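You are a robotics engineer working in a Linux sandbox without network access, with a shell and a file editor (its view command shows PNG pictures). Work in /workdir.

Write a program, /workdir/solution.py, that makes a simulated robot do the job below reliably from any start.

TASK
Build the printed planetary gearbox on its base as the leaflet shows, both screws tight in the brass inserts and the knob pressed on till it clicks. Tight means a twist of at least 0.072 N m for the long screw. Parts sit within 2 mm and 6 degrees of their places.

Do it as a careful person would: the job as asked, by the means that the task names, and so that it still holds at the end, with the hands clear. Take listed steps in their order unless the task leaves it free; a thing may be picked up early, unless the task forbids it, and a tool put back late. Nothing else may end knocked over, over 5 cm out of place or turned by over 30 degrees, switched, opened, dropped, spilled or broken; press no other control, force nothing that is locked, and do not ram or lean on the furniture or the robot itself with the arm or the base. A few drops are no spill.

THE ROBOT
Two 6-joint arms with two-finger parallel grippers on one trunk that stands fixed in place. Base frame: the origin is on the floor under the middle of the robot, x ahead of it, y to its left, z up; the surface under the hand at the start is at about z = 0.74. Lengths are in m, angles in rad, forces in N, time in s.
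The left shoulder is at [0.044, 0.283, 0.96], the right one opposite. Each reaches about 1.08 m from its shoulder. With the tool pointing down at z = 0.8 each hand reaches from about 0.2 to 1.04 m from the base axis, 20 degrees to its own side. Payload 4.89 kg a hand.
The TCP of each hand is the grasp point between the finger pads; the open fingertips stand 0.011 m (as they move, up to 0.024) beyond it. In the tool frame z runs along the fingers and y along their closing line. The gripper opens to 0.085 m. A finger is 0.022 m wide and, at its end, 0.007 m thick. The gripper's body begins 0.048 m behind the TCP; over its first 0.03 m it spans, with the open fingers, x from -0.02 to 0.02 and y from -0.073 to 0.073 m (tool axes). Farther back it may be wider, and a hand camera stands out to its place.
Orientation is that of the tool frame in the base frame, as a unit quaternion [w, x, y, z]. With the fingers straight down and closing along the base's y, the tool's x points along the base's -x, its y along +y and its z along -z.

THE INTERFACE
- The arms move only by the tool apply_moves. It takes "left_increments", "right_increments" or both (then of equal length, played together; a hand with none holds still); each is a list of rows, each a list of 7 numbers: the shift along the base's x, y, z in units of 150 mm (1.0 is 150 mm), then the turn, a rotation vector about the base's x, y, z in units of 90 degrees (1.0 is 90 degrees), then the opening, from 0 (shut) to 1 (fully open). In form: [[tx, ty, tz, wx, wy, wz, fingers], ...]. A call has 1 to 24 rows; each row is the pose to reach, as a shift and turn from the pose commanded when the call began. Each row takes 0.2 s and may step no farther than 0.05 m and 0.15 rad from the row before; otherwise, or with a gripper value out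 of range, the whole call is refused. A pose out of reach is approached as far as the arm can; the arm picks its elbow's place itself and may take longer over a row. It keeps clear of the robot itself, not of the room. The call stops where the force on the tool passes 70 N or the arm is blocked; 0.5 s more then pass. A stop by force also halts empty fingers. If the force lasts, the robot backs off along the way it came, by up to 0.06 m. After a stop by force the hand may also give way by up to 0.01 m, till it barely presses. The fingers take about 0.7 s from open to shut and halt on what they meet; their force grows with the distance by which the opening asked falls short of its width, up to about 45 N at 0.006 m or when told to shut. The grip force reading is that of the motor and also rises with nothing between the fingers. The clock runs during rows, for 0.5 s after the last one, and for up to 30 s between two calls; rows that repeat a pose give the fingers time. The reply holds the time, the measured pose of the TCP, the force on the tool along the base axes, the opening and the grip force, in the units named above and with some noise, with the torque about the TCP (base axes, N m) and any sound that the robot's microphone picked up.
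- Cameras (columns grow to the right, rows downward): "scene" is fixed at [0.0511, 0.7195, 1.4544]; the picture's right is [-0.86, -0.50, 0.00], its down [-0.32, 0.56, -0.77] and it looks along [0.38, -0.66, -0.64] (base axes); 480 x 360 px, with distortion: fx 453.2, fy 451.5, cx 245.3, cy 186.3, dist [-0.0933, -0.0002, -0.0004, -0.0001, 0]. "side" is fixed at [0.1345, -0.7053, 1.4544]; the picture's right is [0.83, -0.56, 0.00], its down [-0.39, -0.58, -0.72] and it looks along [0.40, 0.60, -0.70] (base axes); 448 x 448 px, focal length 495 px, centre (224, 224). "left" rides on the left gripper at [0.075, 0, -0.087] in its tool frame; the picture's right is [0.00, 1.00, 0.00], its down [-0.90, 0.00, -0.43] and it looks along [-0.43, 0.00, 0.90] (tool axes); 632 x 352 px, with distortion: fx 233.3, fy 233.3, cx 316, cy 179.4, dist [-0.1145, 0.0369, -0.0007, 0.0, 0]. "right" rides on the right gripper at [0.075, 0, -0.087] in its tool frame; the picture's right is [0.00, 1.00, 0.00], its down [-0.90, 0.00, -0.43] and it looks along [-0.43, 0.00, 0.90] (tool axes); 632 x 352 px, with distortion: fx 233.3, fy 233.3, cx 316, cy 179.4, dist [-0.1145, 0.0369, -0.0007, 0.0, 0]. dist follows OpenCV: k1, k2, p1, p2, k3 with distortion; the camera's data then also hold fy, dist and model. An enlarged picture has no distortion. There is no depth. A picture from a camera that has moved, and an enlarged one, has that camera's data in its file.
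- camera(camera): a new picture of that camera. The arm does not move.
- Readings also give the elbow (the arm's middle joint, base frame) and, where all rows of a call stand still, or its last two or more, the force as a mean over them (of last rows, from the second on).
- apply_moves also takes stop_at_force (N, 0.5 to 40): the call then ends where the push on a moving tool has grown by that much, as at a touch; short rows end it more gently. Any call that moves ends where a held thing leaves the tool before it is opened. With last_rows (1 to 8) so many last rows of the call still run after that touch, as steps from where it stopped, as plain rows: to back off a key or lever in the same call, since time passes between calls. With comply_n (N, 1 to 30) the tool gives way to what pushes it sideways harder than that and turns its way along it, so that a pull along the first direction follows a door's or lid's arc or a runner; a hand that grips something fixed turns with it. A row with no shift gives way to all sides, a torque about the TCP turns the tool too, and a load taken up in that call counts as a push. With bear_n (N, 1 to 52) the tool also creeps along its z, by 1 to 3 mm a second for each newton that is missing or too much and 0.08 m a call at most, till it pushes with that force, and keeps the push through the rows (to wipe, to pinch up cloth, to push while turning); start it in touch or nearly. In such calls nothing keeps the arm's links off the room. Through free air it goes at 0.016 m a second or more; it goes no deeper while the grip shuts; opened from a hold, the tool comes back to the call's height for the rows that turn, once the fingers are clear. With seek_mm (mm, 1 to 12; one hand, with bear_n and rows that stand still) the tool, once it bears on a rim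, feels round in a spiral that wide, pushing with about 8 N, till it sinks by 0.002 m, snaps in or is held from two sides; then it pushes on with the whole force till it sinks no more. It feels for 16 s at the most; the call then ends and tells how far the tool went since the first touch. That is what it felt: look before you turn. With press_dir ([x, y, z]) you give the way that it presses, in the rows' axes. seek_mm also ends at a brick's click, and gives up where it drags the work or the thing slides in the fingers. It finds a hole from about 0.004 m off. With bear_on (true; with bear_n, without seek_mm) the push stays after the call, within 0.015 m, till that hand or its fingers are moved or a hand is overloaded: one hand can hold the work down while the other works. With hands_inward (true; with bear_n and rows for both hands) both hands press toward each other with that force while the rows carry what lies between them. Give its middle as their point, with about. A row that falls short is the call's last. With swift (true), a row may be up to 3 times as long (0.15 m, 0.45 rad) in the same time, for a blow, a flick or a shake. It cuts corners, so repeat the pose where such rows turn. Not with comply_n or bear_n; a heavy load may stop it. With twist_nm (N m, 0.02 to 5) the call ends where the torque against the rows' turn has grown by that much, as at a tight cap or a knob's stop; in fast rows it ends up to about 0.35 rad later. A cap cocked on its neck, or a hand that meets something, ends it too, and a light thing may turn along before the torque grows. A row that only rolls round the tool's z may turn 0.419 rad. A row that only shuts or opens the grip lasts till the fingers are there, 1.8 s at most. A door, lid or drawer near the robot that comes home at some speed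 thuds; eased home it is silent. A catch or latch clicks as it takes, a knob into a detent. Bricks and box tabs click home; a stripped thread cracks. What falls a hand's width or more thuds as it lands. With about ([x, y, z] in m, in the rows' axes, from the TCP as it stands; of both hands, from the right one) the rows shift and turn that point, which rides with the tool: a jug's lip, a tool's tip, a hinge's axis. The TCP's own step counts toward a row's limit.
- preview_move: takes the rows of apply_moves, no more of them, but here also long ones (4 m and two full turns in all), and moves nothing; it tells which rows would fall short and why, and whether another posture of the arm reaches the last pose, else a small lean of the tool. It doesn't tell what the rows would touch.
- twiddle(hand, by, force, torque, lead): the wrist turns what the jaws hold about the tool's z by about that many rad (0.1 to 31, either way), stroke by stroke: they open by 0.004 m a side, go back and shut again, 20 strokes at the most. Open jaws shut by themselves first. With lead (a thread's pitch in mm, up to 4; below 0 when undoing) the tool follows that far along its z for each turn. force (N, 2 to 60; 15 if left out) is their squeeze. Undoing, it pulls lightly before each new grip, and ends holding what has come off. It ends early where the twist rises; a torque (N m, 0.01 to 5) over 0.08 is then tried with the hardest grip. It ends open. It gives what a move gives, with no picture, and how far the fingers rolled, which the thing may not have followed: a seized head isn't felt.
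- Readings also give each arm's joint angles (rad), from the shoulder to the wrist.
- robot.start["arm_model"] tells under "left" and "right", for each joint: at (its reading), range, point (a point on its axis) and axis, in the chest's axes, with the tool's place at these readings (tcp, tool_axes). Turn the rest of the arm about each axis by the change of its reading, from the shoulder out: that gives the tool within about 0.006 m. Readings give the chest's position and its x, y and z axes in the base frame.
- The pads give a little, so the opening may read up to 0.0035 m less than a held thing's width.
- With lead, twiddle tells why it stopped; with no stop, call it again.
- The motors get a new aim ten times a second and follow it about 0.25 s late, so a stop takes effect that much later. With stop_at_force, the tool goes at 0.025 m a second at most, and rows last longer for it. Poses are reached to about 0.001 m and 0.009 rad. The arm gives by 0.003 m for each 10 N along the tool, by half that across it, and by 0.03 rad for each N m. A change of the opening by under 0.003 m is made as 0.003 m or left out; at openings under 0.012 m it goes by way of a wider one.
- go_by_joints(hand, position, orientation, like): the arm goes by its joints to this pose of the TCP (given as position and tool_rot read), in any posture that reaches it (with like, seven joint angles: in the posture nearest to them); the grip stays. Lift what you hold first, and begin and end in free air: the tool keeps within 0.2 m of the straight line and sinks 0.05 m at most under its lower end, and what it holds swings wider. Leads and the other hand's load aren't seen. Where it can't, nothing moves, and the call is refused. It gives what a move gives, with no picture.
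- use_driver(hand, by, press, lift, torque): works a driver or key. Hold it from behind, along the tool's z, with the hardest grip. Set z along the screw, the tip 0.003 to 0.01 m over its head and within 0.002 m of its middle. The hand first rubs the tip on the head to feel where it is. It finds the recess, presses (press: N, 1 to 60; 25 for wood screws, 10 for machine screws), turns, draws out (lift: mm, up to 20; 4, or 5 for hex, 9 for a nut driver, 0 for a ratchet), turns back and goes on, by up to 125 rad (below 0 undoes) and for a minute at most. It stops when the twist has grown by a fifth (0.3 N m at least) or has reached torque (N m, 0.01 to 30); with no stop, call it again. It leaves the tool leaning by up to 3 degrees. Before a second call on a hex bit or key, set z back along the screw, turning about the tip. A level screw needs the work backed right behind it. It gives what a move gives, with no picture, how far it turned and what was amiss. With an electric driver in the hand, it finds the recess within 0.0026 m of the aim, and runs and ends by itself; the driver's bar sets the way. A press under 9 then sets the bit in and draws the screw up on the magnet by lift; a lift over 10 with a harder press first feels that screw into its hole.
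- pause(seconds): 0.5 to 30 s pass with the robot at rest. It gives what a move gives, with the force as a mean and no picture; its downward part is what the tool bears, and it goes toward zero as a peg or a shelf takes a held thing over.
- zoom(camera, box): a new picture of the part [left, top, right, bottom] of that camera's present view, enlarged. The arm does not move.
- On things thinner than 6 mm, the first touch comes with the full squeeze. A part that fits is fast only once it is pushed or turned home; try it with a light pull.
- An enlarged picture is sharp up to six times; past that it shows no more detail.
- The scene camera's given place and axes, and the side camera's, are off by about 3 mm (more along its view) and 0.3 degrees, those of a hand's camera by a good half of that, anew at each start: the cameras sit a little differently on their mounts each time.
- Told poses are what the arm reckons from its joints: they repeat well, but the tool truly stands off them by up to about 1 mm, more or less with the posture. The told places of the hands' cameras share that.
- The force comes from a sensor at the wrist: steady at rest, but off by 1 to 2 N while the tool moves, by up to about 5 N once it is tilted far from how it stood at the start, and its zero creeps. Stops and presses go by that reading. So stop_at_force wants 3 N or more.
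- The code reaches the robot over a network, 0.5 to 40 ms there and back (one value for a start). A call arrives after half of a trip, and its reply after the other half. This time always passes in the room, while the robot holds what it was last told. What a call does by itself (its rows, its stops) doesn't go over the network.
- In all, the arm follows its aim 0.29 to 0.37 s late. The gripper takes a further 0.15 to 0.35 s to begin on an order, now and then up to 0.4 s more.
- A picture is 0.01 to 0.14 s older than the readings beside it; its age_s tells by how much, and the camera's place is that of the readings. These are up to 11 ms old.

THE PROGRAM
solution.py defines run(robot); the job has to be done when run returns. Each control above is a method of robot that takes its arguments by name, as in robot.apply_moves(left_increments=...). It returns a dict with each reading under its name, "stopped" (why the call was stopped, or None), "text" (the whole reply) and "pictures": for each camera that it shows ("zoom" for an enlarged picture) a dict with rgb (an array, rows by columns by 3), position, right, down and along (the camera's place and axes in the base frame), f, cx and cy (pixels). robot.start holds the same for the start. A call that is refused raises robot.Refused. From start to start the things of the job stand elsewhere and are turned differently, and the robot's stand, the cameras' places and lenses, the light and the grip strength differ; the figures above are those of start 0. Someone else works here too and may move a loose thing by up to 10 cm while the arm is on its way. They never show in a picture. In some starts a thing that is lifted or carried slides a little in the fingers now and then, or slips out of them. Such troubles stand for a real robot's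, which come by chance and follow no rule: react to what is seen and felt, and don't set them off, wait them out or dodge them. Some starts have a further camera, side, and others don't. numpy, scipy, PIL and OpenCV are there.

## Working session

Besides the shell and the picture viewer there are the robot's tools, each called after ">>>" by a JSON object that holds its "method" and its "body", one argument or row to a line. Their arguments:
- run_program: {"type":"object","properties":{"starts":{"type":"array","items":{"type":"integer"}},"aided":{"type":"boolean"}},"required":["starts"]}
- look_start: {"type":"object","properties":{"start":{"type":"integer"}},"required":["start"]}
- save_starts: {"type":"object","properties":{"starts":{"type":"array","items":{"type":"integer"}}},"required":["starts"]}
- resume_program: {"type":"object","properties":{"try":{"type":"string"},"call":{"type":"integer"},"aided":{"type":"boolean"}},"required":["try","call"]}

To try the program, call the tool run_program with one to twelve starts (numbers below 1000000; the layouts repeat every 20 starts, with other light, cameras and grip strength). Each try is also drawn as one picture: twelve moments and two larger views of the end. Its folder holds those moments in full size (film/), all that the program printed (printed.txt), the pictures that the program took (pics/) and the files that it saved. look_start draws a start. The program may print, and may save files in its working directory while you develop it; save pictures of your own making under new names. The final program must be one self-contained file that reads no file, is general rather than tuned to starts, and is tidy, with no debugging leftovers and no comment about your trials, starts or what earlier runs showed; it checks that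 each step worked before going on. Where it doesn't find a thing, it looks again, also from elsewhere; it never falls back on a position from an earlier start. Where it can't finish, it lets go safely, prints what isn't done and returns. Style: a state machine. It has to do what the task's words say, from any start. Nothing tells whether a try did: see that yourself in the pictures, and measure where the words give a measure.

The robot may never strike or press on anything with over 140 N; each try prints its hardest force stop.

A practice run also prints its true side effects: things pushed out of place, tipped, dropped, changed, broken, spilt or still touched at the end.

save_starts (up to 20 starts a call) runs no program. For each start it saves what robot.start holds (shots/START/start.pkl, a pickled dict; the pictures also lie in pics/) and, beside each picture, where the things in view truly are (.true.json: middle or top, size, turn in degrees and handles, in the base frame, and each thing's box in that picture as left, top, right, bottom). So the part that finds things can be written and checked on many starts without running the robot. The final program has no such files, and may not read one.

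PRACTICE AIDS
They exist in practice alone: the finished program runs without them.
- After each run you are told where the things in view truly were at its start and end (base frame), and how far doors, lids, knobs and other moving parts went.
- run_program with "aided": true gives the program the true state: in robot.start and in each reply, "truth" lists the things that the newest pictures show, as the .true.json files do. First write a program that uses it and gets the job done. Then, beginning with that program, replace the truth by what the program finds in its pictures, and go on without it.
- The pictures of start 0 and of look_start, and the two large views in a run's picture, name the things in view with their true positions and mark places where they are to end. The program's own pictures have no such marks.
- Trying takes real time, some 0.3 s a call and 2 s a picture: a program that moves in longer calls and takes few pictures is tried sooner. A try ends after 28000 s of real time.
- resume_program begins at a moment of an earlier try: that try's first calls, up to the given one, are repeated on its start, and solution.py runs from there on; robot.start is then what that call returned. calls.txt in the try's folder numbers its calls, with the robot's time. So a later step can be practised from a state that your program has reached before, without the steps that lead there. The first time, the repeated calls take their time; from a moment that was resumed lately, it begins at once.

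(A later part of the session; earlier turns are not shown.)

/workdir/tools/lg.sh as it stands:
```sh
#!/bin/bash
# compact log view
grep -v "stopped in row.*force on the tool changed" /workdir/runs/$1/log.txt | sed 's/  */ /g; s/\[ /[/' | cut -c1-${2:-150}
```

```bash
cd /workdir; head -1 runs/018_start8/log.txt; tools/lg.sh 018_start8 260 | awk '/== choose \[the lower ring/{p=1} p' | grep -v "settle<\|go<pick\|go<release\|^left_\|^right_j\|^right_elb\|^chest\|set_fingers<rel\|== choose" | head -190
```

```text
/workdir/runs/018_start8
== pick [the lower ring] call 184 t=321 real 403
 pick #188 [542.47 221.77 740.13] yaw 8.7 tilt 0.1 share 0.99 moved 1.07 1.42 2.26
 set_fingers<pick #192 r [542.00 221.60 767.80] yaw 8.7 tilt 0.1 err -0.2 0.3 0.2 F 0.5 0.3 0.3 w 58.1 
 measure_grasp #195 [542.50 221.69 814.52] yaw 8.7 tilt 0.1 share 0.96 moved 0.30 0.01 -0.21
== carry [the lower ring] call 195 t=338 real 418
 measure_grasp #197 [470.12 -7.62 872.81] yaw -1.9 tilt 0.3 share 0.92 moved -0.29 0.25 0.19
 measure_stack #198 [449.11 -7.37 739.92] yaw 88.2 tilt 0.0 share 0.89 moved -0.25 -0.15 0.02
== insert [the lower ring] call 198 t=342 real 424
 go<insert #199 r [448.60 -6.90 858.20] yaw -1.8 tilt 0.4 err 0.0 0.7 -0.4 F -0.5 0.8 -0.1 w 58.1 
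 go<insert #203 r [448.90 -7.00 797.90] yaw -1.8 tilt 0.4 err 0.1 0.7 5.3 F -0.4 -0.2 1.4 w 58.1 STOP
 left 0.28
== release [the lower ring] call 203 t=357 real 445
== check [the lower ring] call 206 t=362 real 450
 check #207 [449.82 -7.18 769.69] yaw -1.8 tilt 0.1 share 0.96 moved 0.71 0.18 -0.23
== pick [the middle carrier] call 207 t=362 real 452
 pick #211 [590.56 -83.07 740.32] yaw 90.8 tilt 0.1 share 0.74 moved 1.58 1.47 2.33
 set_fingers<pick #214 r [590.30 -82.50 777.60] yaw 14.9 tilt 0.2 err -0.3 0.6 0.1 F -0.5 0.4 0.3 w 40.0 
 measure_grasp #217 [590.65 -82.69 814.92] yaw 90.8 tilt 1.1 share 0.74 moved 0.15 0.34 -0.10
== carry [the middle carrier] call 217 t=376 real 465
 measure_grasp #219 [460.57 -10.67 837.71] yaw 58.8 tilt 0.2 share 0.73 moved -0.17 0.18 -0.01
 measure_stack #220 [449.49 -7.02 739.92] yaw 88.2 tilt 0.0 share 0.73 moved 0.39 0.35 -0.00
== insert [the middle carrier] call 220 t=379 real 469
 go<insert #221 r [450.00 -6.50 833.20] yaw -17.0 tilt 1.2 err 0.4 0.3 -0.1 F 0.2 0.5 0.1 w 40.0 
 go<insert #225 r [449.40 -6.60 830.10] yaw -17.0 tilt 1.2 err -0.1 0.5 16.9 F 0.4 0.3 -0.2 w 40.0 STOP
 left 11.79
 insert #226 r [449.70 -6.70 828.80] yaw -17.1 tilt 1.2 err 0.2 0.4 -0.3 F -0.5 0.6 0.5 w 40.0 
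 go<insert #227 r [449.50 -6.80 818.40] yaw -17.2 tilt 1.2 err -0.0 0.3 5.2 F -0.2 0.7 1.0 w 40.0 STOP
 left 0.09
== release [the middle carrier] call 227 t=395 real 512
== check [the middle carrier] call 230 t=400 real 519
 check #231 [449.63 -7.03 781.21] yaw 58.6 tilt 0.2 share 0.76 moved 0.14 -0.01 0.29
== pick [planet 1 of stage 2] call 231 t=400 real 522
 pick #235 [475.76 107.82 739.89] yaw -0.0 tilt 0.2 share 1.00 moved 1.43 1.17 1.12
 teeth [(np.float64(9.3), np.float32(0.78)), (np.float64(9.4), np.float32(0.67))]
 set_fingers<pick #238 r [475.40 108.10 767.70] yaw 15.2 tilt 0.3 err -0.3 0.3 0.4 F -0.4 0.0 0.9 w 17.0 
 measure_grasp #241 [476.15 108.50 814.10] yaw 9.4 tilt 0.4 share 0.83 moved 0.43 0.19 0.11
== carry [planet 1 of stage 2] call 241 t=416 real 536
 measure_grasp #243 [457.90 6.22 857.66] yaw 42.2 tilt 0.5 share 0.76 moved 0.39 -0.13 0.07
 measure_stack #244 [450.02 -6.91 739.89] yaw 88.3 tilt 0.0 share 0.72 moved 0.53 0.11 -0.03
 measure_stack #244 [450.06 -7.10 781.17] yaw 58.7 tilt 0.0 share 0.72 moved -0.10 -0.18 -0.00
== insert [planet 1 of stage 2] call 244 t=419 real 541
 go<insert #245 r [457.50 5.90 843.30] yaw 48.1 tilt 0.9 err 0.3 0.4 -0.2 F -0.3 0.4 0.0 w 17.0 
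 go<insert #248 r [457.70 5.90 829.50] yaw 48.1 tilt 0.9 err 0.2 0.8 4.8 F 0.0 0.1 1.0 w 17.0 STOP
 left -0.03
== release [planet 1 of stage 2] call 248 t=428 real 553
== check [planet 1 of stage 2] call 251 t=432 real 559
 check #252 [457.05 4.65 802.13] yaw 42.5 tilt 0.2 share 0.97 moved -0.81 -1.06 0.24
 teeth off -0.49362907643071063
== pick [planet 2 of stage 2] call 252 t=432 real 561
 pick #256 [361.54 -88.45 740.32] yaw 0.0 tilt 0.2 share 0.97 moved 1.44 1.43 1.62
 teeth [(np.float64(5.7), np.float32(0.85)), (np.float64(5.7), np.float32(0.73))]
 set_fingers<pick #259 r [361.20 -88.10 767.50] yaw 14.9 tilt 0.0 err -0.3 0.3 -0.2 F -0.5 0.1 1.0 w 16.6 
 measure_grasp #262 [361.50 -87.71 815.34] yaw 5.7 tilt 0.2 share 0.85 moved -0.14 0.12 0.01
== carry [planet 2 of stage 2] call 262 t=447 real 575
 measure_grasp #265 [435.08 -5.95 857.53] yaw 162.4 tilt 0.8 share 0.66 moved 0.14 0.77 -0.00
 measure_stack #266 [449.68 -6.62 739.89] yaw 88.2 tilt 0.0 share 0.62 moved -0.34 0.29 0.01
 measure_stack #266 [449.36 -7.41 781.19] yaw 59.0 tilt 0.0 share 0.62 moved -0.36 -0.61 0.01
== insert [planet 2 of stage 2] call 266 t=454 real 584
 go<insert #267 r [434.20 -7.70 842.90] yaw 171.1 tilt 0.8 err 0.2 0.3 -0.2 F 0.1 0.2 0.1 w 16.6 
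 go<insert #268 r [434.50 -7.50 829.40] yaw 171.1 tilt 0.8 err 0.5 0.5 5.3 F -0.3 0.3 1.5 w 16.6 STOP
 left 0.34
== release [planet 2 of stage 2] call 268 t=459 real 593
== check [planet 2 of stage 2] call 271 t=464 real 599
 check #272 [434.44 -7.01 801.65] yaw 161.7 tilt 0.6 share 0.92 moved 0.08 0.13 -0.24
 teeth off -0.22319410079020613
== pick [planet 3 of stage 2] call 272 t=464 real 601
 pick #277 [516.75 101.57 739.76] yaw -0.0 tilt 0.5 share 0.99 moved 1.34 1.64 1.24
 teeth [(np.float64(-10.4), np.float32(0.76)), (np.float64(-10.4), np.float32(0.83))]
 set_fingers<pick #280 r [516.50 101.70 767.40] yaw 14.9 tilt 0.2 err -0.2 0.2 0.2 F 0.1 0.3 0.2 w 17.0 
 measure_grasp #283 [517.11 101.52 814.74] yaw -10.4 tilt 0.6 share 0.81 moved 0.04 -0.18 0.08
== carry [planet 3 of stage 2] call 283 t=482 real 616
 measure_grasp #285 [457.28 -20.89 858.01] yaw -78.1 tilt 0.5 share 0.78 moved 0.09 -0.07 0.07
 measure_stack #286 [449.51 -7.15 739.90] yaw 88.2 tilt 0.0 share 0.57 moved -0.17 -0.53 0.01
 measure_stack #286 [449.71 -7.74 781.20] yaw 58.5 tilt 0.0 share 0.56 moved 0.53 0.20 0.01
== insert [planet 3 of stage 2] call 286 t=486 real 621
 go<insert #287 r [457.30 -20.80 843.30] yaw -52.3 tilt 0.8 err 0.1 0.1 -0.1 F 0.1 0.5 0.4 w 17.0 
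 go<insert #291 r [457.40 -20.80 829.30] yaw -52.3 tilt 0.8 err 0.4 0.1 4.9 F -0.3 0.8 0.8 w 17.0 STOP
 left -0.09
== release [planet 3 of stage 2] call 291 t=496 real 632
== check [planet 3 of stage 2] call 294 t=501 real 637
 check #295 [456.93 -20.24 802.42] yaw -77.6 tilt 0.3 share 0.97 moved 0.06 0.68 0.53
 teeth off -0.1349903741532391
== pick [the upper ring] call 295 t=501 real 639
 pick #299 [564.90 11.84 739.96] yaw 4.0 tilt 0.1 share 0.99 moved 1.30 1.28 2.15
 set_fingers<pick #302 r [564.70 12.40 766.90] yaw 4.1 tilt 0.2 err -0.2 0.6 -0.5 F -0.1 0.0 0.5 w 58.1 
 measure_grasp #305 [564.94 12.49 815.19] yaw 4.0 tilt 0.1 share 0.93 moved 0.16 0.05 0.12
== carry [the upper ring] call 305 t=517 real 652
 measure_grasp #307 [470.47 -7.62 872.30] yaw -1.7 tilt 0.2 share 0.89 moved -0.34 -0.22 -0.29
 measure_stack #308 [449.64 -7.11 739.88] yaw 88.1 tilt 0.0 share 0.66 moved 0.13 0.04 -0.02
== insert [the upper ring] call 308 t=520 real 656
 go<insert #309 r [449.50 -6.50 857.60] yaw -1.6 tilt 0.2 err -0.1 0.4 -0.4 F 0.1 0.7 0.2 w 58.1 
 go<insert #312 r [449.50 -6.70 821.20] yaw -1.6 tilt 0.2 err -0.0 0.5 5.0 F 0.2 0.6 0.8 w 58.1 STOP
 left 0.22
== release [the upper ring] call 312 t=530 real 676
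== check [the upper ring] call 315 t=535 real 680
 check #316 [449.76 -6.61 793.94] yaw -1.6 tilt 0.1 share 0.89 moved 0.12 0.50 0.06
== pick [the sun gear] call 316 t=535 real 682
 pick #320 [593.87 -219.20 740.14] yaw 0.0 tilt 0.1 share 0.60 moved 2.08 0.42 1.64
 teeth [(np.float64(9.8), np.float32(0.5)), (np.float64(10.1), np.float32(0.26))]
 set_fingers<pick #324 r [593.80 -219.40 784.40] yaw -30.1 tilt 0.2 err 0.0 0.3 -0.2 F -0.2 0.0 0.5 w 7.8 
 measure_grasp #327 [594.21 -218.35 815.26] yaw 9.8 tilt 0.8 share 0.61 moved 0.89 0.52 0.02
== carry [the sun gear] call 327 t=554 real 696
 measure_grasp #329 [449.37 -6.72 858.85] yaw 59.5 tilt 0.7 share 0.73 moved -0.27 -0.16 -0.00
 measure_stack #330 [449.59 -6.58 739.83] yaw 88.3 tilt 0.0 share 0.66 moved -0.05 0.53 -0.05
== insert [the sun gear] call 330 t=558 real 701
 go<insert #331 r [449.40 -6.50 860.80] yaw 20.0 tilt 1.3 err -0.1 0.1 -0.3 F -0.1 0.5 0.2 w 7.8 
 go<insert #332 r [449.60 -6.10 846.20] yaw 20.0 tilt 1.3 err 0.1 0.5 5.1 F -0.1 0.3 0.6 w 7.8 STOP
 left 0.11
== release [the sun gear] call 332 t=563 real 719
== check [the sun gear] call 335 t=568 real 727
 check #336 [450.10 -6.91 801.53] yaw 59.8 tilt 0.2 share 0.66 moved 0.51 -0.34 -0.30
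 teeth off -2.3853472774244704e-06
== pick [the cover] call 336 t=568 real 728
 pick #340 [527.95 -180.91 750.09] yaw 11.8 tilt 0.4 share 0.88 moved 1.20 1.27 2.18
 set_fingers<pick #344 r [528.20 -180.80 770.30] yaw 11.6 tilt 0.1 err -0.1 0.5 -0.1 F -0.1 0.8 0.3 w 58.1 
 measure_grasp #347 [528.04 -180.95 825.24] yaw 11.7 tilt 0.3 share 0.90 moved 0.38 -0.13 -0.15
== carry [the cover] call 347 t=584 real 743
 measure_grasp #349 [469.87 -6.68 889.25] yaw -1.8 tilt 0.1 share 0.86 moved -0.21 0.36 0.01
 measure_stack #350 [449.66 -6.53 739.80] yaw 88.3 tilt 0.0 share 0.60 moved 0.08 0.05 -0.03
== insert [the cover] call 350 t=588 real 748
 go<insert #351 r [449.80 -6.50 867.30] yaw -1.9 tilt 0.3 err 0.1 0.3 0.2 F 0.1 0.5 0.1 w 58.1 
 go<insert #352 r [449.80 -6.30 838.40] yaw -1.9 tilt 0.3 err 0.1 0.5 5.3 F 0.3 0.5 1.1 w 58.1 STOP
 left 0.25
== release [the cover] call 352 t=595 real 760
== check [the cover] call 355 t=599 real 765
 check #356 [449.82 -6.07 817.68] yaw -1.7 tilt 0.1 share 0.90 moved 0.16 0.46 -0.12
== pick [the bearing in the cover] call 356 t=599 real 767
 pick #360 [349.97 96.22 753.10] yaw 0.0 tilt 0.4 share 0.90 moved 0.92 1.38 2.39
 set_fingers<pick #363 r [349.80 96.90 778.80] yaw 30.0 tilt 0.2 err -0.2 0.7 -0.3 F 0.0 0.5 0.6 w 21.8 
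 measure_grasp #366 [349.36 96.06 828.46] yaw 0.0 tilt 0.5 share 0.99 moved 0.01 -0.05 -0.04
== carry [the bearing in the cover] call 366 t=614 real 782
 measure_grasp #368 [452.05 -4.98 889.04] yaw -9.4 tilt 0.2 share 1.00 moved 0.16 -0.07 0.38
 measure_stack #369 [449.85 -6.24 739.81] yaw 88.2 tilt 0.0 share 0.64 moved 0.19 0.29 0.01
== insert [the bearing in the cover] call 369 t=617 real 787
 go<insert #370 r [449.10 -4.90 871.70] yaw 20.6 tilt 0.4 err -0.7 1.0 -0.5 F -0.0 0.3 0.2 w 21.8 
 go<insert #373 r [449.80 -6.20 850.60] yaw 20.6 tilt 0.4 err -0.1 0.6 8.4 F -0.3 0.3 1.0 w 21.8 STOP
 left 3.43
 #374 apply_moves: the right tool went since the first touch: [-0.0009, -0.0015, -0.0002]
 insert #374 r [449.10 -7.50 849.70] yaw 20.0 tilt 0.2 err -0.8 -0.7 -0.9 F -0.2 0.4 8.4 w 21.8 
 go<insert #375 r [448.70 -7.60 849.80] yaw 20.5 tilt 0.5 err -0.4 -0.1 0.1 F 1.8 1.5 4.2 w 21.8 
 left 2.63
== release [the bearing in the cover] call 375 t=645 real 1016
== press [the bearing in the cover] call 376 t=647 real 1029
 go<press #377 r [448.40 -6.20 858.50] yaw 20.5 tilt 0.5 err -1.5 0.0 -0.8 F -0.2 0.2 0.2 w 27.4 
 set_fingers<press #378 r [448.40 -6.20 858.50] yaw 20.5 tilt 0.5 err 0.0 0.0 0.0 F -0.1 0.2 0.1 w 11.8 
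 go<press #379 r [449.20 -6.40 852.90] yaw 20.5 tilt 0.2 err -0.7 -0.2 4.6 F 0.0 1.0 1.2 w 11.8 STOP
 touch -0.41
 go<press #380 r [449.20 -6.30 852.80] yaw 20.5 tilt 0.3 err -0.0 -0.1 4.9 F -2.5 -0.6 12.8 w 11.8 
 pressed -0.51
 go<press #381 r [449.80 -6.80 912.80] yaw 20.1 tilt 0.3 err -0.1 -0.6 -0.5 F -0.0 0.6 0.2 w 11.8 
== check [the bearing in the cover] call 381 t=655 real 1061
 check #382 [448.62 -7.58 822.08] yaw -9.3 tilt 0.1 share 0.97 moved -1.24 -1.33 0.27
== pick [screw 1] call 382 t=655 real 1064
 pick #386 [429.11 -243.75 746.41] yaw -93.9 tilt 0.1 share 0.84 moved 1.17 1.34 2.06
 set_fingers<pick #389 r [428.70 -244.20 829.20] yaw 15.2 tilt 0.4 err -0.4 -0.5 0.3 F -0.2 0.8 1.0 w 8.9 
 measure_grasp #392 [428.55 -243.60 821.12] yaw -93.9 tilt 0.6 share 0.81 moved -0.87 0.17 0.01
== carry [screw 1] call 392 t=671 real 1079
 measure_grasp #394 [427.20 -27.21 870.56] yaw -69.4 tilt 0.6 share 0.48 moved 0.57 0.51 0.03
 measure_stack #395 [448.87 -7.43 739.76] yaw 87.6 tilt 0.0 share 0.55 moved -0.99 -1.19 -0.05
== insert [screw 1] call 395 t=675 real 1085
 go<insert #396 r [425.00 -30.00 911.80] yaw 39.2 tilt 0.6 err 0.2 -0.8 0.3 F 0.1 0.7 0.6 w 8.9 
 go<insert #402 r [424.50 -30.40 852.20] yaw 39.2 tilt 0.6 err -0.0 -0.8 5.5 F -0.1 1.2 0.9 w 8.9 STOP
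 left 0.69
== release [screw 1] call 402 t=692 real 1118
== check [screw 1] call 405 t=697 real 1127
 check #406 [425.60 -29.58 768.89] yaw -69.9 tilt 0.2 share 0.74 moved 0.17 -0.63 0.13
== pick [screw 2] call 406 t=697 real 1128
 pick #410 [427.22 -278.57 745.60] yaw -93.9 tilt 0.0 share 0.80 moved 1.64 1.45 1.24
 set_fingers<pick #413 r [427.10 -278.40 828.00] yaw 15.2 tilt 0.2 err -0.1 0.1 -0.1 F 0.2 0.9 0.2 w 8.9 
 measure_grasp #416 [426.94 -278.78 820.73] yaw -93.9 tilt 0.5 share 0.64 moved -0.32 -0.03 0.03
== carry [screw 2] call 416 t=712 real 1141
 measure_grasp #418 [472.76 15.46 870.36] yaw -69.8 tilt 0.9 share 0.47 moved 0.86 0.62 0.03
 measure_stack #419 [447.67 -7.86 739.77] yaw 87.1 tilt 0.1 share 0.43 moved -1.20 -0.43 0.01
== insert [screw 2] call 419 t=716 real 1147
 go<insert #420 r [471.40 13.30 910.90] yaw 38.8 tilt 0.2 err 0.5 0.0 -0.2 F -0.2 0.7 0.5 w 8.9 
 go<insert #423 r [471.20 13.20 850.90] yaw 38.8 tilt 0.3 err 0.7 0.2 4.6 F 0.2 0.1 1.2 w 8.9 STOP
 left -0.22
== release [screw 2] call 423 t=730 real 1184
== check [screw 2] call 426 t=735 real 1192
 check #427 [471.40 14.31 768.82] yaw -70.4 tilt 0.4 share 0.77 moved 0.11 0.84 0.05
== tighten [tightening screw 1] call 427 t=735 real 1192
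 go<tighten #430 r [423.70 -29.10 903.00] yaw 0.3 tilt 0.5 err -0.4 0.1 0.2 F -0.7 0.8 0.4 w 16.6 
 tighten #431 [424.63 -29.91 769.73] yaw -70.4 tilt 0.1 share 0.65 moved 0.58 -0.72 0.96
 go<tighten #432 r [424.70 -30.40 863.70] yaw 0.3 tilt 0.5 err 0.1 -0.5 0.2 F 0.2 1.0 0.5 w 16.6 
 go<tighten #437 r [424.60 -30.50 855.20] yaw 0.3 tilt 0.4 err 0.2 -0.6 0.0 F -0.6 0.6 0.7 w 16.6 
 #438 twiddle: fingers rolled: 12.566 | strokes: 7
t: 808.0
right_position: [0.4249, -0.03, 0.8536]
right_tool_rot: [0.004, 0.929, 0.37, -0.002]
right_force: [-0.6, 0.5, 0.9]
```

```bash
cd /workdir; ls; wc -l src/*.py dev/*.py; cat tools/lg.sh
```

```text
dev
pics
runs
shots
solution.py
src
start0
tools
v
    84 src/a_head.py
   103 src/b_shape.py
    93 src/c_kinds.py
   211 src/d_view.py
   117 src/e_survey.py
   163 src/f_hand.py
    67 src/g_room.py
   466 src/h_build.py
  1304 dev/_all.py
    36 dev/ba0.py
    24 dev/col0.py
    83 dev/dv.py
    41 dev/lib0.py
    45 dev/m1.py
    14 dev/m2.py
    36 dev/m3.py
    20 dev/m4.py
    20 dev/m5.py
    25 dev/m6.py
    25 dev/t_cal.py
    15 dev/t_cal2.py
    25 dev/t_survey.py
     7 dev/truth.py
    41 dev/vis0.py
    98 dev/wrap.py
  3163 total
#!/bin/bash
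# compact log view
grep -v "stopped in row.*force on the tool changed" /workdir/runs/$1/log.txt | sed 's/  */ /g; s/\[ /[/' | cut -c1-${2:-150}
```

```bash
cd /workdir; cat src/a_head.py src/b_shape.py src/c_kinds.py
```

```text
"""Builds the printed planetary gearbox on its base, in the order of the leaflet.

Things are found by their colours in a survey of the table and then measured by fitting
their edges in enlarged pictures. A state machine takes each part through
FIND, PICK, CARRY, FIT and CHECK, and goes back to an earlier state where one fails.
"""
import itertools

import cv2
import numpy as np
from scipy.optimize import least_squares
from scipy.spatial.transform import Rotation

MM = 0.001
TABLE = 0.74
UP = np.array([0.0, 0.0, 1.0])


# ---------------------------------------------------------------- poses

def turn(vector):
    return Rotation.from_rotvec(vector).as_matrix()


def turn_vector(matrix):
    return Rotation.from_matrix(matrix[:3, :3]).as_rotvec()


def pose(position=(0, 0, 0), rotation=np.eye(3)):
    matrix = np.eye(4)
    matrix[:3, :3], matrix[:3, 3] = rotation, position
    return matrix


def spin(angle):
    return pose(rotation=turn(UP * angle))


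def shift(x=0.0, y=0.0, z=0.0):
    return pose((x, y, z))


def inverse(matrix):
    return pose(-matrix[:3, :3].T @ matrix[:3, 3], matrix[:3, :3].T)


def carry(matrix, points):
    return np.asarray(points) @ matrix[:3, :3].T + matrix[:3, 3]


def unit(vectors):
    return vectors / (np.linalg.norm(vectors, axis=-1, keepdims=True) + 1e-12)


def wrap(angle, period=2 * np.pi):
    return (angle + period / 2) % period - period / 2


def swing(axis):
    """The shortest turn that takes the vertical to this axis, as a rotation vector."""
    side = np.cross(UP, axis)
    if np.linalg.norm(side) < 1e-9:
        side = np.array([1e-9, 0, 0])
    return unit(side) * np.arccos(np.clip(axis[2], -1, 1))


def tilt_of(matrix):
    return np.arccos(np.clip(matrix[2, 2], -1, 1))


def yaw_of(matrix):
    level = turn(-swing(matrix[:3, 2])) @ matrix[:3, :3]
    return np.arctan2(level[1, 0], level[0, 0])


def upright(matrix):
    return pose(matrix[:3, 3]) @ spin(yaw_of(matrix))


def apart(a, b):
    """The level distance between two poses."""
    return np.linalg.norm(a[:2, 3] - b[:2, 3])


# ---------------------------------------------------------------- shapes

# How the inside of an edge differs from its outside, as weights on red, green and blue.
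ANY = (0, 0, 0)
DARKER = (-0.33, -0.33, -0.33)
LIGHTER = (0.33, 0.33, 0.33)
YELLOWER = (0.6, 0.2, -0.8)
REDDER = (0.7, -0.7, 0)
BLUER = (-0.7, 0, 0.7)


class Shape:
    """The edges that a thing shows and the solids that it fills. Sizes are given in mm."""

    def __init__(self):
        self.lines = np.zeros((0, 12))  # point, tangent, outward direction, look
        self.sides = []                 # cylinders whose outline depends on the view
        self.solids = []                # middle, half sizes, whether round

    def _add(self, points, tangents, outward, look):
        rows = np.hstack(np.broadcast_arrays(points * MM, tangents, outward, np.array(look, float)))
        self.lines = np.vstack([self.lines, rows])
        return self

    def rim(self, radius, z, look=ANY, at=((0, 0),)):
        count = int(np.clip(4 * radius + 6, 12, 56))
        angle = (np.arange(count) + 0.5) * 2 * np.pi / count
        out = np.column_stack([np.cos(angle), np.sin(angle), 0 * angle])
        for x, y in at:
            self._add(out * radius + (x, y, z), np.cross(UP, out), out, look)
        return self

    def outline(self, half_x, half_y, z, look=ANY, at=(0, 0)):
        half = np.array([half_x, half_y, 0])
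        for out in np.array([[1.0, 0, 0], [-1, 0, 0], [0, 1, 0], [0, -1, 0]]):
            along = np.cross(UP, out)
            length = abs(along @ half) - min(4, min(half_x, half_y) / 3)
            steps = np.linspace(-length, length, int(np.clip(length / 2, 4, 14)))[:, None]
            self._add(out * half + along * steps + (*at, z), along, out, look)
        return self

    def cylinder(self, radius, low, high, look=None, at=((0, 0),)):
        for x, y in at:
            middle = np.array([x, y, (low + high) / 2]) * MM
            half = np.array([radius, radius, (high - low) / 2]) * MM
            self.solids.append((middle, half, True))
            if look is not None:
                self.sides.append((middle, half, look))
        return self

    def box(self, half_x, half_y, low, high, at=(0, 0)):
        self.solids.append((np.array([*at, (low + high) / 2]) * MM,
                            np.array([half_x, half_y, (high - low) / 2]) * MM, False))
        return self

    def plus(self, other, offset):
        """This shape joined with another one that is shifted by the offset (m)."""
        both = Shape()
        both.lines = np.vstack([self.lines, other.lines + np.r_[offset, np.zeros(9)]])
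        both.sides = self.sides + [(middle + offset, *rest) for middle, *rest in other.sides]
        both.solids = self.solids + [(middle + offset, *rest) for middle, *rest in other.solids]
        return both

    def edges(self, eye):
        """The edge rows that can be seen from a point given in the shape's frame."""
        rows = [self.lines]
        for middle, half, look in self.sides:
            sight = (eye - middle) * (1, 1, 0)
            if np.linalg.norm(sight) < half[0] + 0.15 * abs(eye[2] - middle[2]):
                continue
            steps = np.linspace(-1, 1, int(np.clip(half[2] / MM, 3, 20))) * (half[2] - 1.2 * MM)
            angle = np.arccos(half[0] / np.linalg.norm(sight))
            for side in (-angle, angle):
                out = turn(UP * side) @ unit(sight)
                points = middle + out * half[0] + steps[:, None] * UP
                rows.append(np.hstack(np.broadcast_arrays(points, UP, out, np.array(look, float))))
        rows = np.vstack(rows)
        return rows[~self.hides(rows[:, :3], eye)]

    def hides(self, points, eye, grow=-0.2 * MM):
        hidden = np.zeros(len(points), bool)
        ray = eye - points + 1e-12
        for middle, half, is_round in self.solids:
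            start, half = points - middle, half + grow
            ends = np.sort([(-half - start) / ray, (half - start) / ray], axis=0)
            if is_round:
                a, b = (ray[:, :2] ** 2).sum(1), (ray[:, :2] * start[:, :2]).sum(1)
                square = b * b - a * ((start[:, :2] ** 2).sum(1) - half[0] ** 2)
                root = np.sqrt(np.maximum(square, 0))
                ends[:, :, 0] = ends[:, :, 1] = (-b - root) / a, (-b + root) / a
            hidden |= np.maximum(ends[0].max(1), 0) < np.minimum(ends[1].min(1), 1)
        return hidden

    def hulls(self):
        """Points that span each solid."""
        angle = np.arange(12) * np.pi / 6
        disc = np.column_stack([np.cos(angle), np.sin(angle)])
        square = np.array([[1, 1], [1, -1], [-1, -1], [-1, 1]])
        return [middle + half * np.array([(x, y, z) for z in (-1, 1)
                                          for x, y in (disc if is_round else square)])
                for middle, half, is_round in self.solids]


# ---------------------------------------------------------------- the things of the kit

PINS = [(15 * np.cos(a), 15 * np.sin(a)) for a in np.arange(3) * 2 * np.pi / 3]
INSERTS = [(-22.5, 22.5), (22.5, -22.5)]
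DOWEL_HOLES = [(22.5, 22.5), (-22.5, -22.5)]
CORNERS = INSERTS + DOWEL_HOLES
RACK_SLOTS = [-52.5, -17.5, 17.5, 52.5]
BOARD_PEGS = [(x, y) for x in (-20, 22, 64) for y in (-28, 28)]


class Kind:
    """A sort of thing. Its frame has the origin at its lower end and z up, as it is built in.

    mark: height (mm) and rings (colour, inner and outer radius, weight) by which it is spotted
    middle: height (mm) of the section that is gripped; tips: where the fingertips reach to
    period: the turn after which it looks the same, 0 if it is round
    rests: tilt (degrees) and height of the middle (mm) of the ways it can lie
    """

    def __init__(self, name, shape, mark=None, period=0.0, width=0.0, middle=0.0, tips=0.0,
                 rests=(), sure=0.5, teeth=0.0):
        self.name, self.shape, self.mark, self.period, self.sure = name, shape, mark, period, sure
        self.teeth = teeth
        self.width, self.tips, self.middle = width * MM, tips * MM, UP * middle * MM
        self.rests = rests or [(0, middle)]
        self.height = max(centre[2] + half[2] for centre, half, _ in shape.solids)


def carrier(stem, low):
    shape = Shape().cylinder(stem, 0, low).cylinder(20, low + 0.65, low + 7.35, ANY)
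    shape.rim(20, low + 7.35).rim(20, low + 0.65).cylinder(2.45, low + 8, low + 17.7, ANY, PINS)
    return shape.rim(1.55, low + 19, ANY, PINS).rim(2.45, low + 17.7, ANY, PINS)


def square(high):
    shape = Shape().box(29.05, 29.05, 0, high).outline(29.05, 29.05, high).outline(29.05, 29.05, 0)
    return shape.rim(2.72, high, DARKER, CORNERS)


PLATE = (Shape().box(60, 45, 0, 10).box(29, 29, 10, 30).outline(59.5, 44.5, 9.5)
         .rim(3.2, 10, DARKER, [(x, y) for x in (-50, 50) for y in (-35, 35)]))
BASE = Kind("base", PLATE.plus(Shape().outline(29.05, 29.05, 30).rim(11.12, 30, DARKER)
                               .rim(4.5, 30, YELLOWER, INSERTS).rim(2.26, 30, DARKER, INSERTS)
                               .rim(2.6, 30, DARKER, DOWEL_HOLES), np.zeros(3)),
            (30, [("grey", 13, 26, 0.6), ("table", 30, 42, -1), ("light", 13, 20, 0.6), ("light", 0, 9, -0.6)]), np.pi)
BEARING = Kind("bearing", Shape().cylinder(11, 0, 7, ANY).rim(3.97, 7).rim(5.97, 7, LIGHTER)
               .rim(9.38, 7, DARKER).rim(11, 7).rim(11, 0),
               (20, [("dim", 6.5, 9, 1), ("dim", 12, 16, -1), ("dim", 3.5, 5.5, -0.3)]),
               width=22, middle=5, tips=1.8, rests=[(0, 18), (0, 5), (0, 12)])
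OUTPUT_CARRIER = Kind("output carrier", carrier(3.95, 16), (22, [("red", 0, 14, 1)]), 2 * np.pi / 3,
                      width=40, middle=20, tips=15.5, rests=[(0, 20), (45, 17)], sure=0.4)
MIDDLE_CARRIER = Kind("middle carrier", carrier(8.6, 13), (20, [("teal", 0, 14, 1)]), 2 * np.pi / 3,
                      width=40, middle=17, tips=14.5, rests=[(0, 17), (49, 17.5)], sure=0.4)
PLANET = Kind("planet", Shape().cylinder(6, 0, 12).cylinder(8.6, 1, 10).rim(2.59, 12, DARKER)
              .rim(6.03, 12, LIGHTER),
              (13, [("yellow", 3, 7, 1), ("yellow", 12, 16, -1)]),
              width=17, middle=7, tips=3, rests=[(0, 7), (0, 13), (28, 10)], teeth=12)
RING = Kind("ring", square(24).rim(23.9, 24, DARKER),
            (24, [("orange", 25, 29, 1), ("orange", 38, 44, -1)]), np.pi / 2,
            width=58, middle=15, tips=8)
SUN = Kind("sun gear", Shape().cylinder(8.6, 0, 10).cylinder(3.95, 13, 40.7, ANY).rim(2.8, 42)
           .rim(3.95, 40.7).rim(5.9, 11.6),
           (11, [("pale", 0, 7, 1), ("table", 13, 18, 0.7), ("all", 13, 18, -0.7)]),
           width=8, middle=30, tips=20, sure=0.35, teeth=12)
COVER = Kind("cover", square(8).rim(11.16, 8, DARKER).rim(4.4, 4),
             (18, [("grey", 12, 26, 1), ("table", 38, 44, 0.3), ("all", 38, 44, -0.3)]), np.pi / 2,
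             width=58, middle=4, tips=0.8, rests=[(0, 14), (0, 4)])
KNOB = Kind("knob", Shape().cylinder(9, 0, 11).cylinder(17, 11.1, 21.05, DARKER).rim(17, 21.05, DARKER)
            .rim(17, 11.1, DARKER),
            (20, [("black", 0, 14, 1), ("black", 21, 26, -1)]), width=34, middle=16, tips=10.5, sure=0.35)
DOWEL = Kind("dowel", Shape().cylinder(2.5, 3, 75, ANY).rim(1.4, 78).rim(2.5, 75).rim(1.4, 0),
             width=5, middle=65, tips=52, sure=0.3)
SCREW = Kind("screw", Shape().cylinder(2.5, 1, 61, ANY).cylinder(4.5, 61, 64, ANY).rim(4.5, 64)
             .rim(4.5, 61).rim(3.6, 65).rim(1.7, 0),
             width=9, middle=62.5, tips=58, sure=0.3)
RACK = Kind("rack", Shape().box(67.5, 12, 0, 36).outline(67.5, 12.1, 36, LIGHTER)
            .box(27, 22, 0, 22, (-40.4, -50)).outline(27, 22, 22, LIGHTER, (-40.4, -50))
            .rim(4, 22, DARKER, [(-40.4, -50)]).box(50, 23, 0, 12, (38, -50))
            .rim(9.05, 12, DARKER, [(12.5, -50), (62.5, -50)]).box(79, 45, 0, 6, (9, -30)),
            (22, [("light", 0, 3, -0.6), ("light", 6, 10, 0.6), ("wood", 7, 18, 0.6), ("all", 7, 18, -0.6)],
             (-40.4, -50)), 2 * np.pi)
BOARD = Kind("board", Shape().box(85, 50, 0, 6).outline(85, 50, 6, REDDER)
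             .cylinder(2.5, 6, 14, at=BOARD_PEGS).cylinder(8, 6, 13, at=[(-62, -28), (-62, 28)])
             .cylinder(3.5, 13, 18, at=[(-62, -28), (-62, 28)]), period=2 * np.pi, sure=0.3)
BLOCK = Kind("block", Shape().box(52.5, 35, 0, 70).outline(52.5, 35, 70, REDDER).rim(5, 70, DARKER),
             period=np.pi, sure=0.3)
DRIVER = Kind("driver", Shape().box(21, 21, 112, 222).box(16, 16, 222, 226).cylinder(14, 90, 112)
              .cylinder(3.2, 40, 90, ANY).outline(20.5, 20.5, 222, BLUER)
              .outline(5.1, 1.15, 226, LIGHTER).outline(1.15, 5.1, 226, LIGHTER),
              (226, [("blue", 7, 18, 1), ("blue", 0, 2, -0.5)]), np.pi / 2,
              width=42, middle=200, tips=180, sure=0.3)
```

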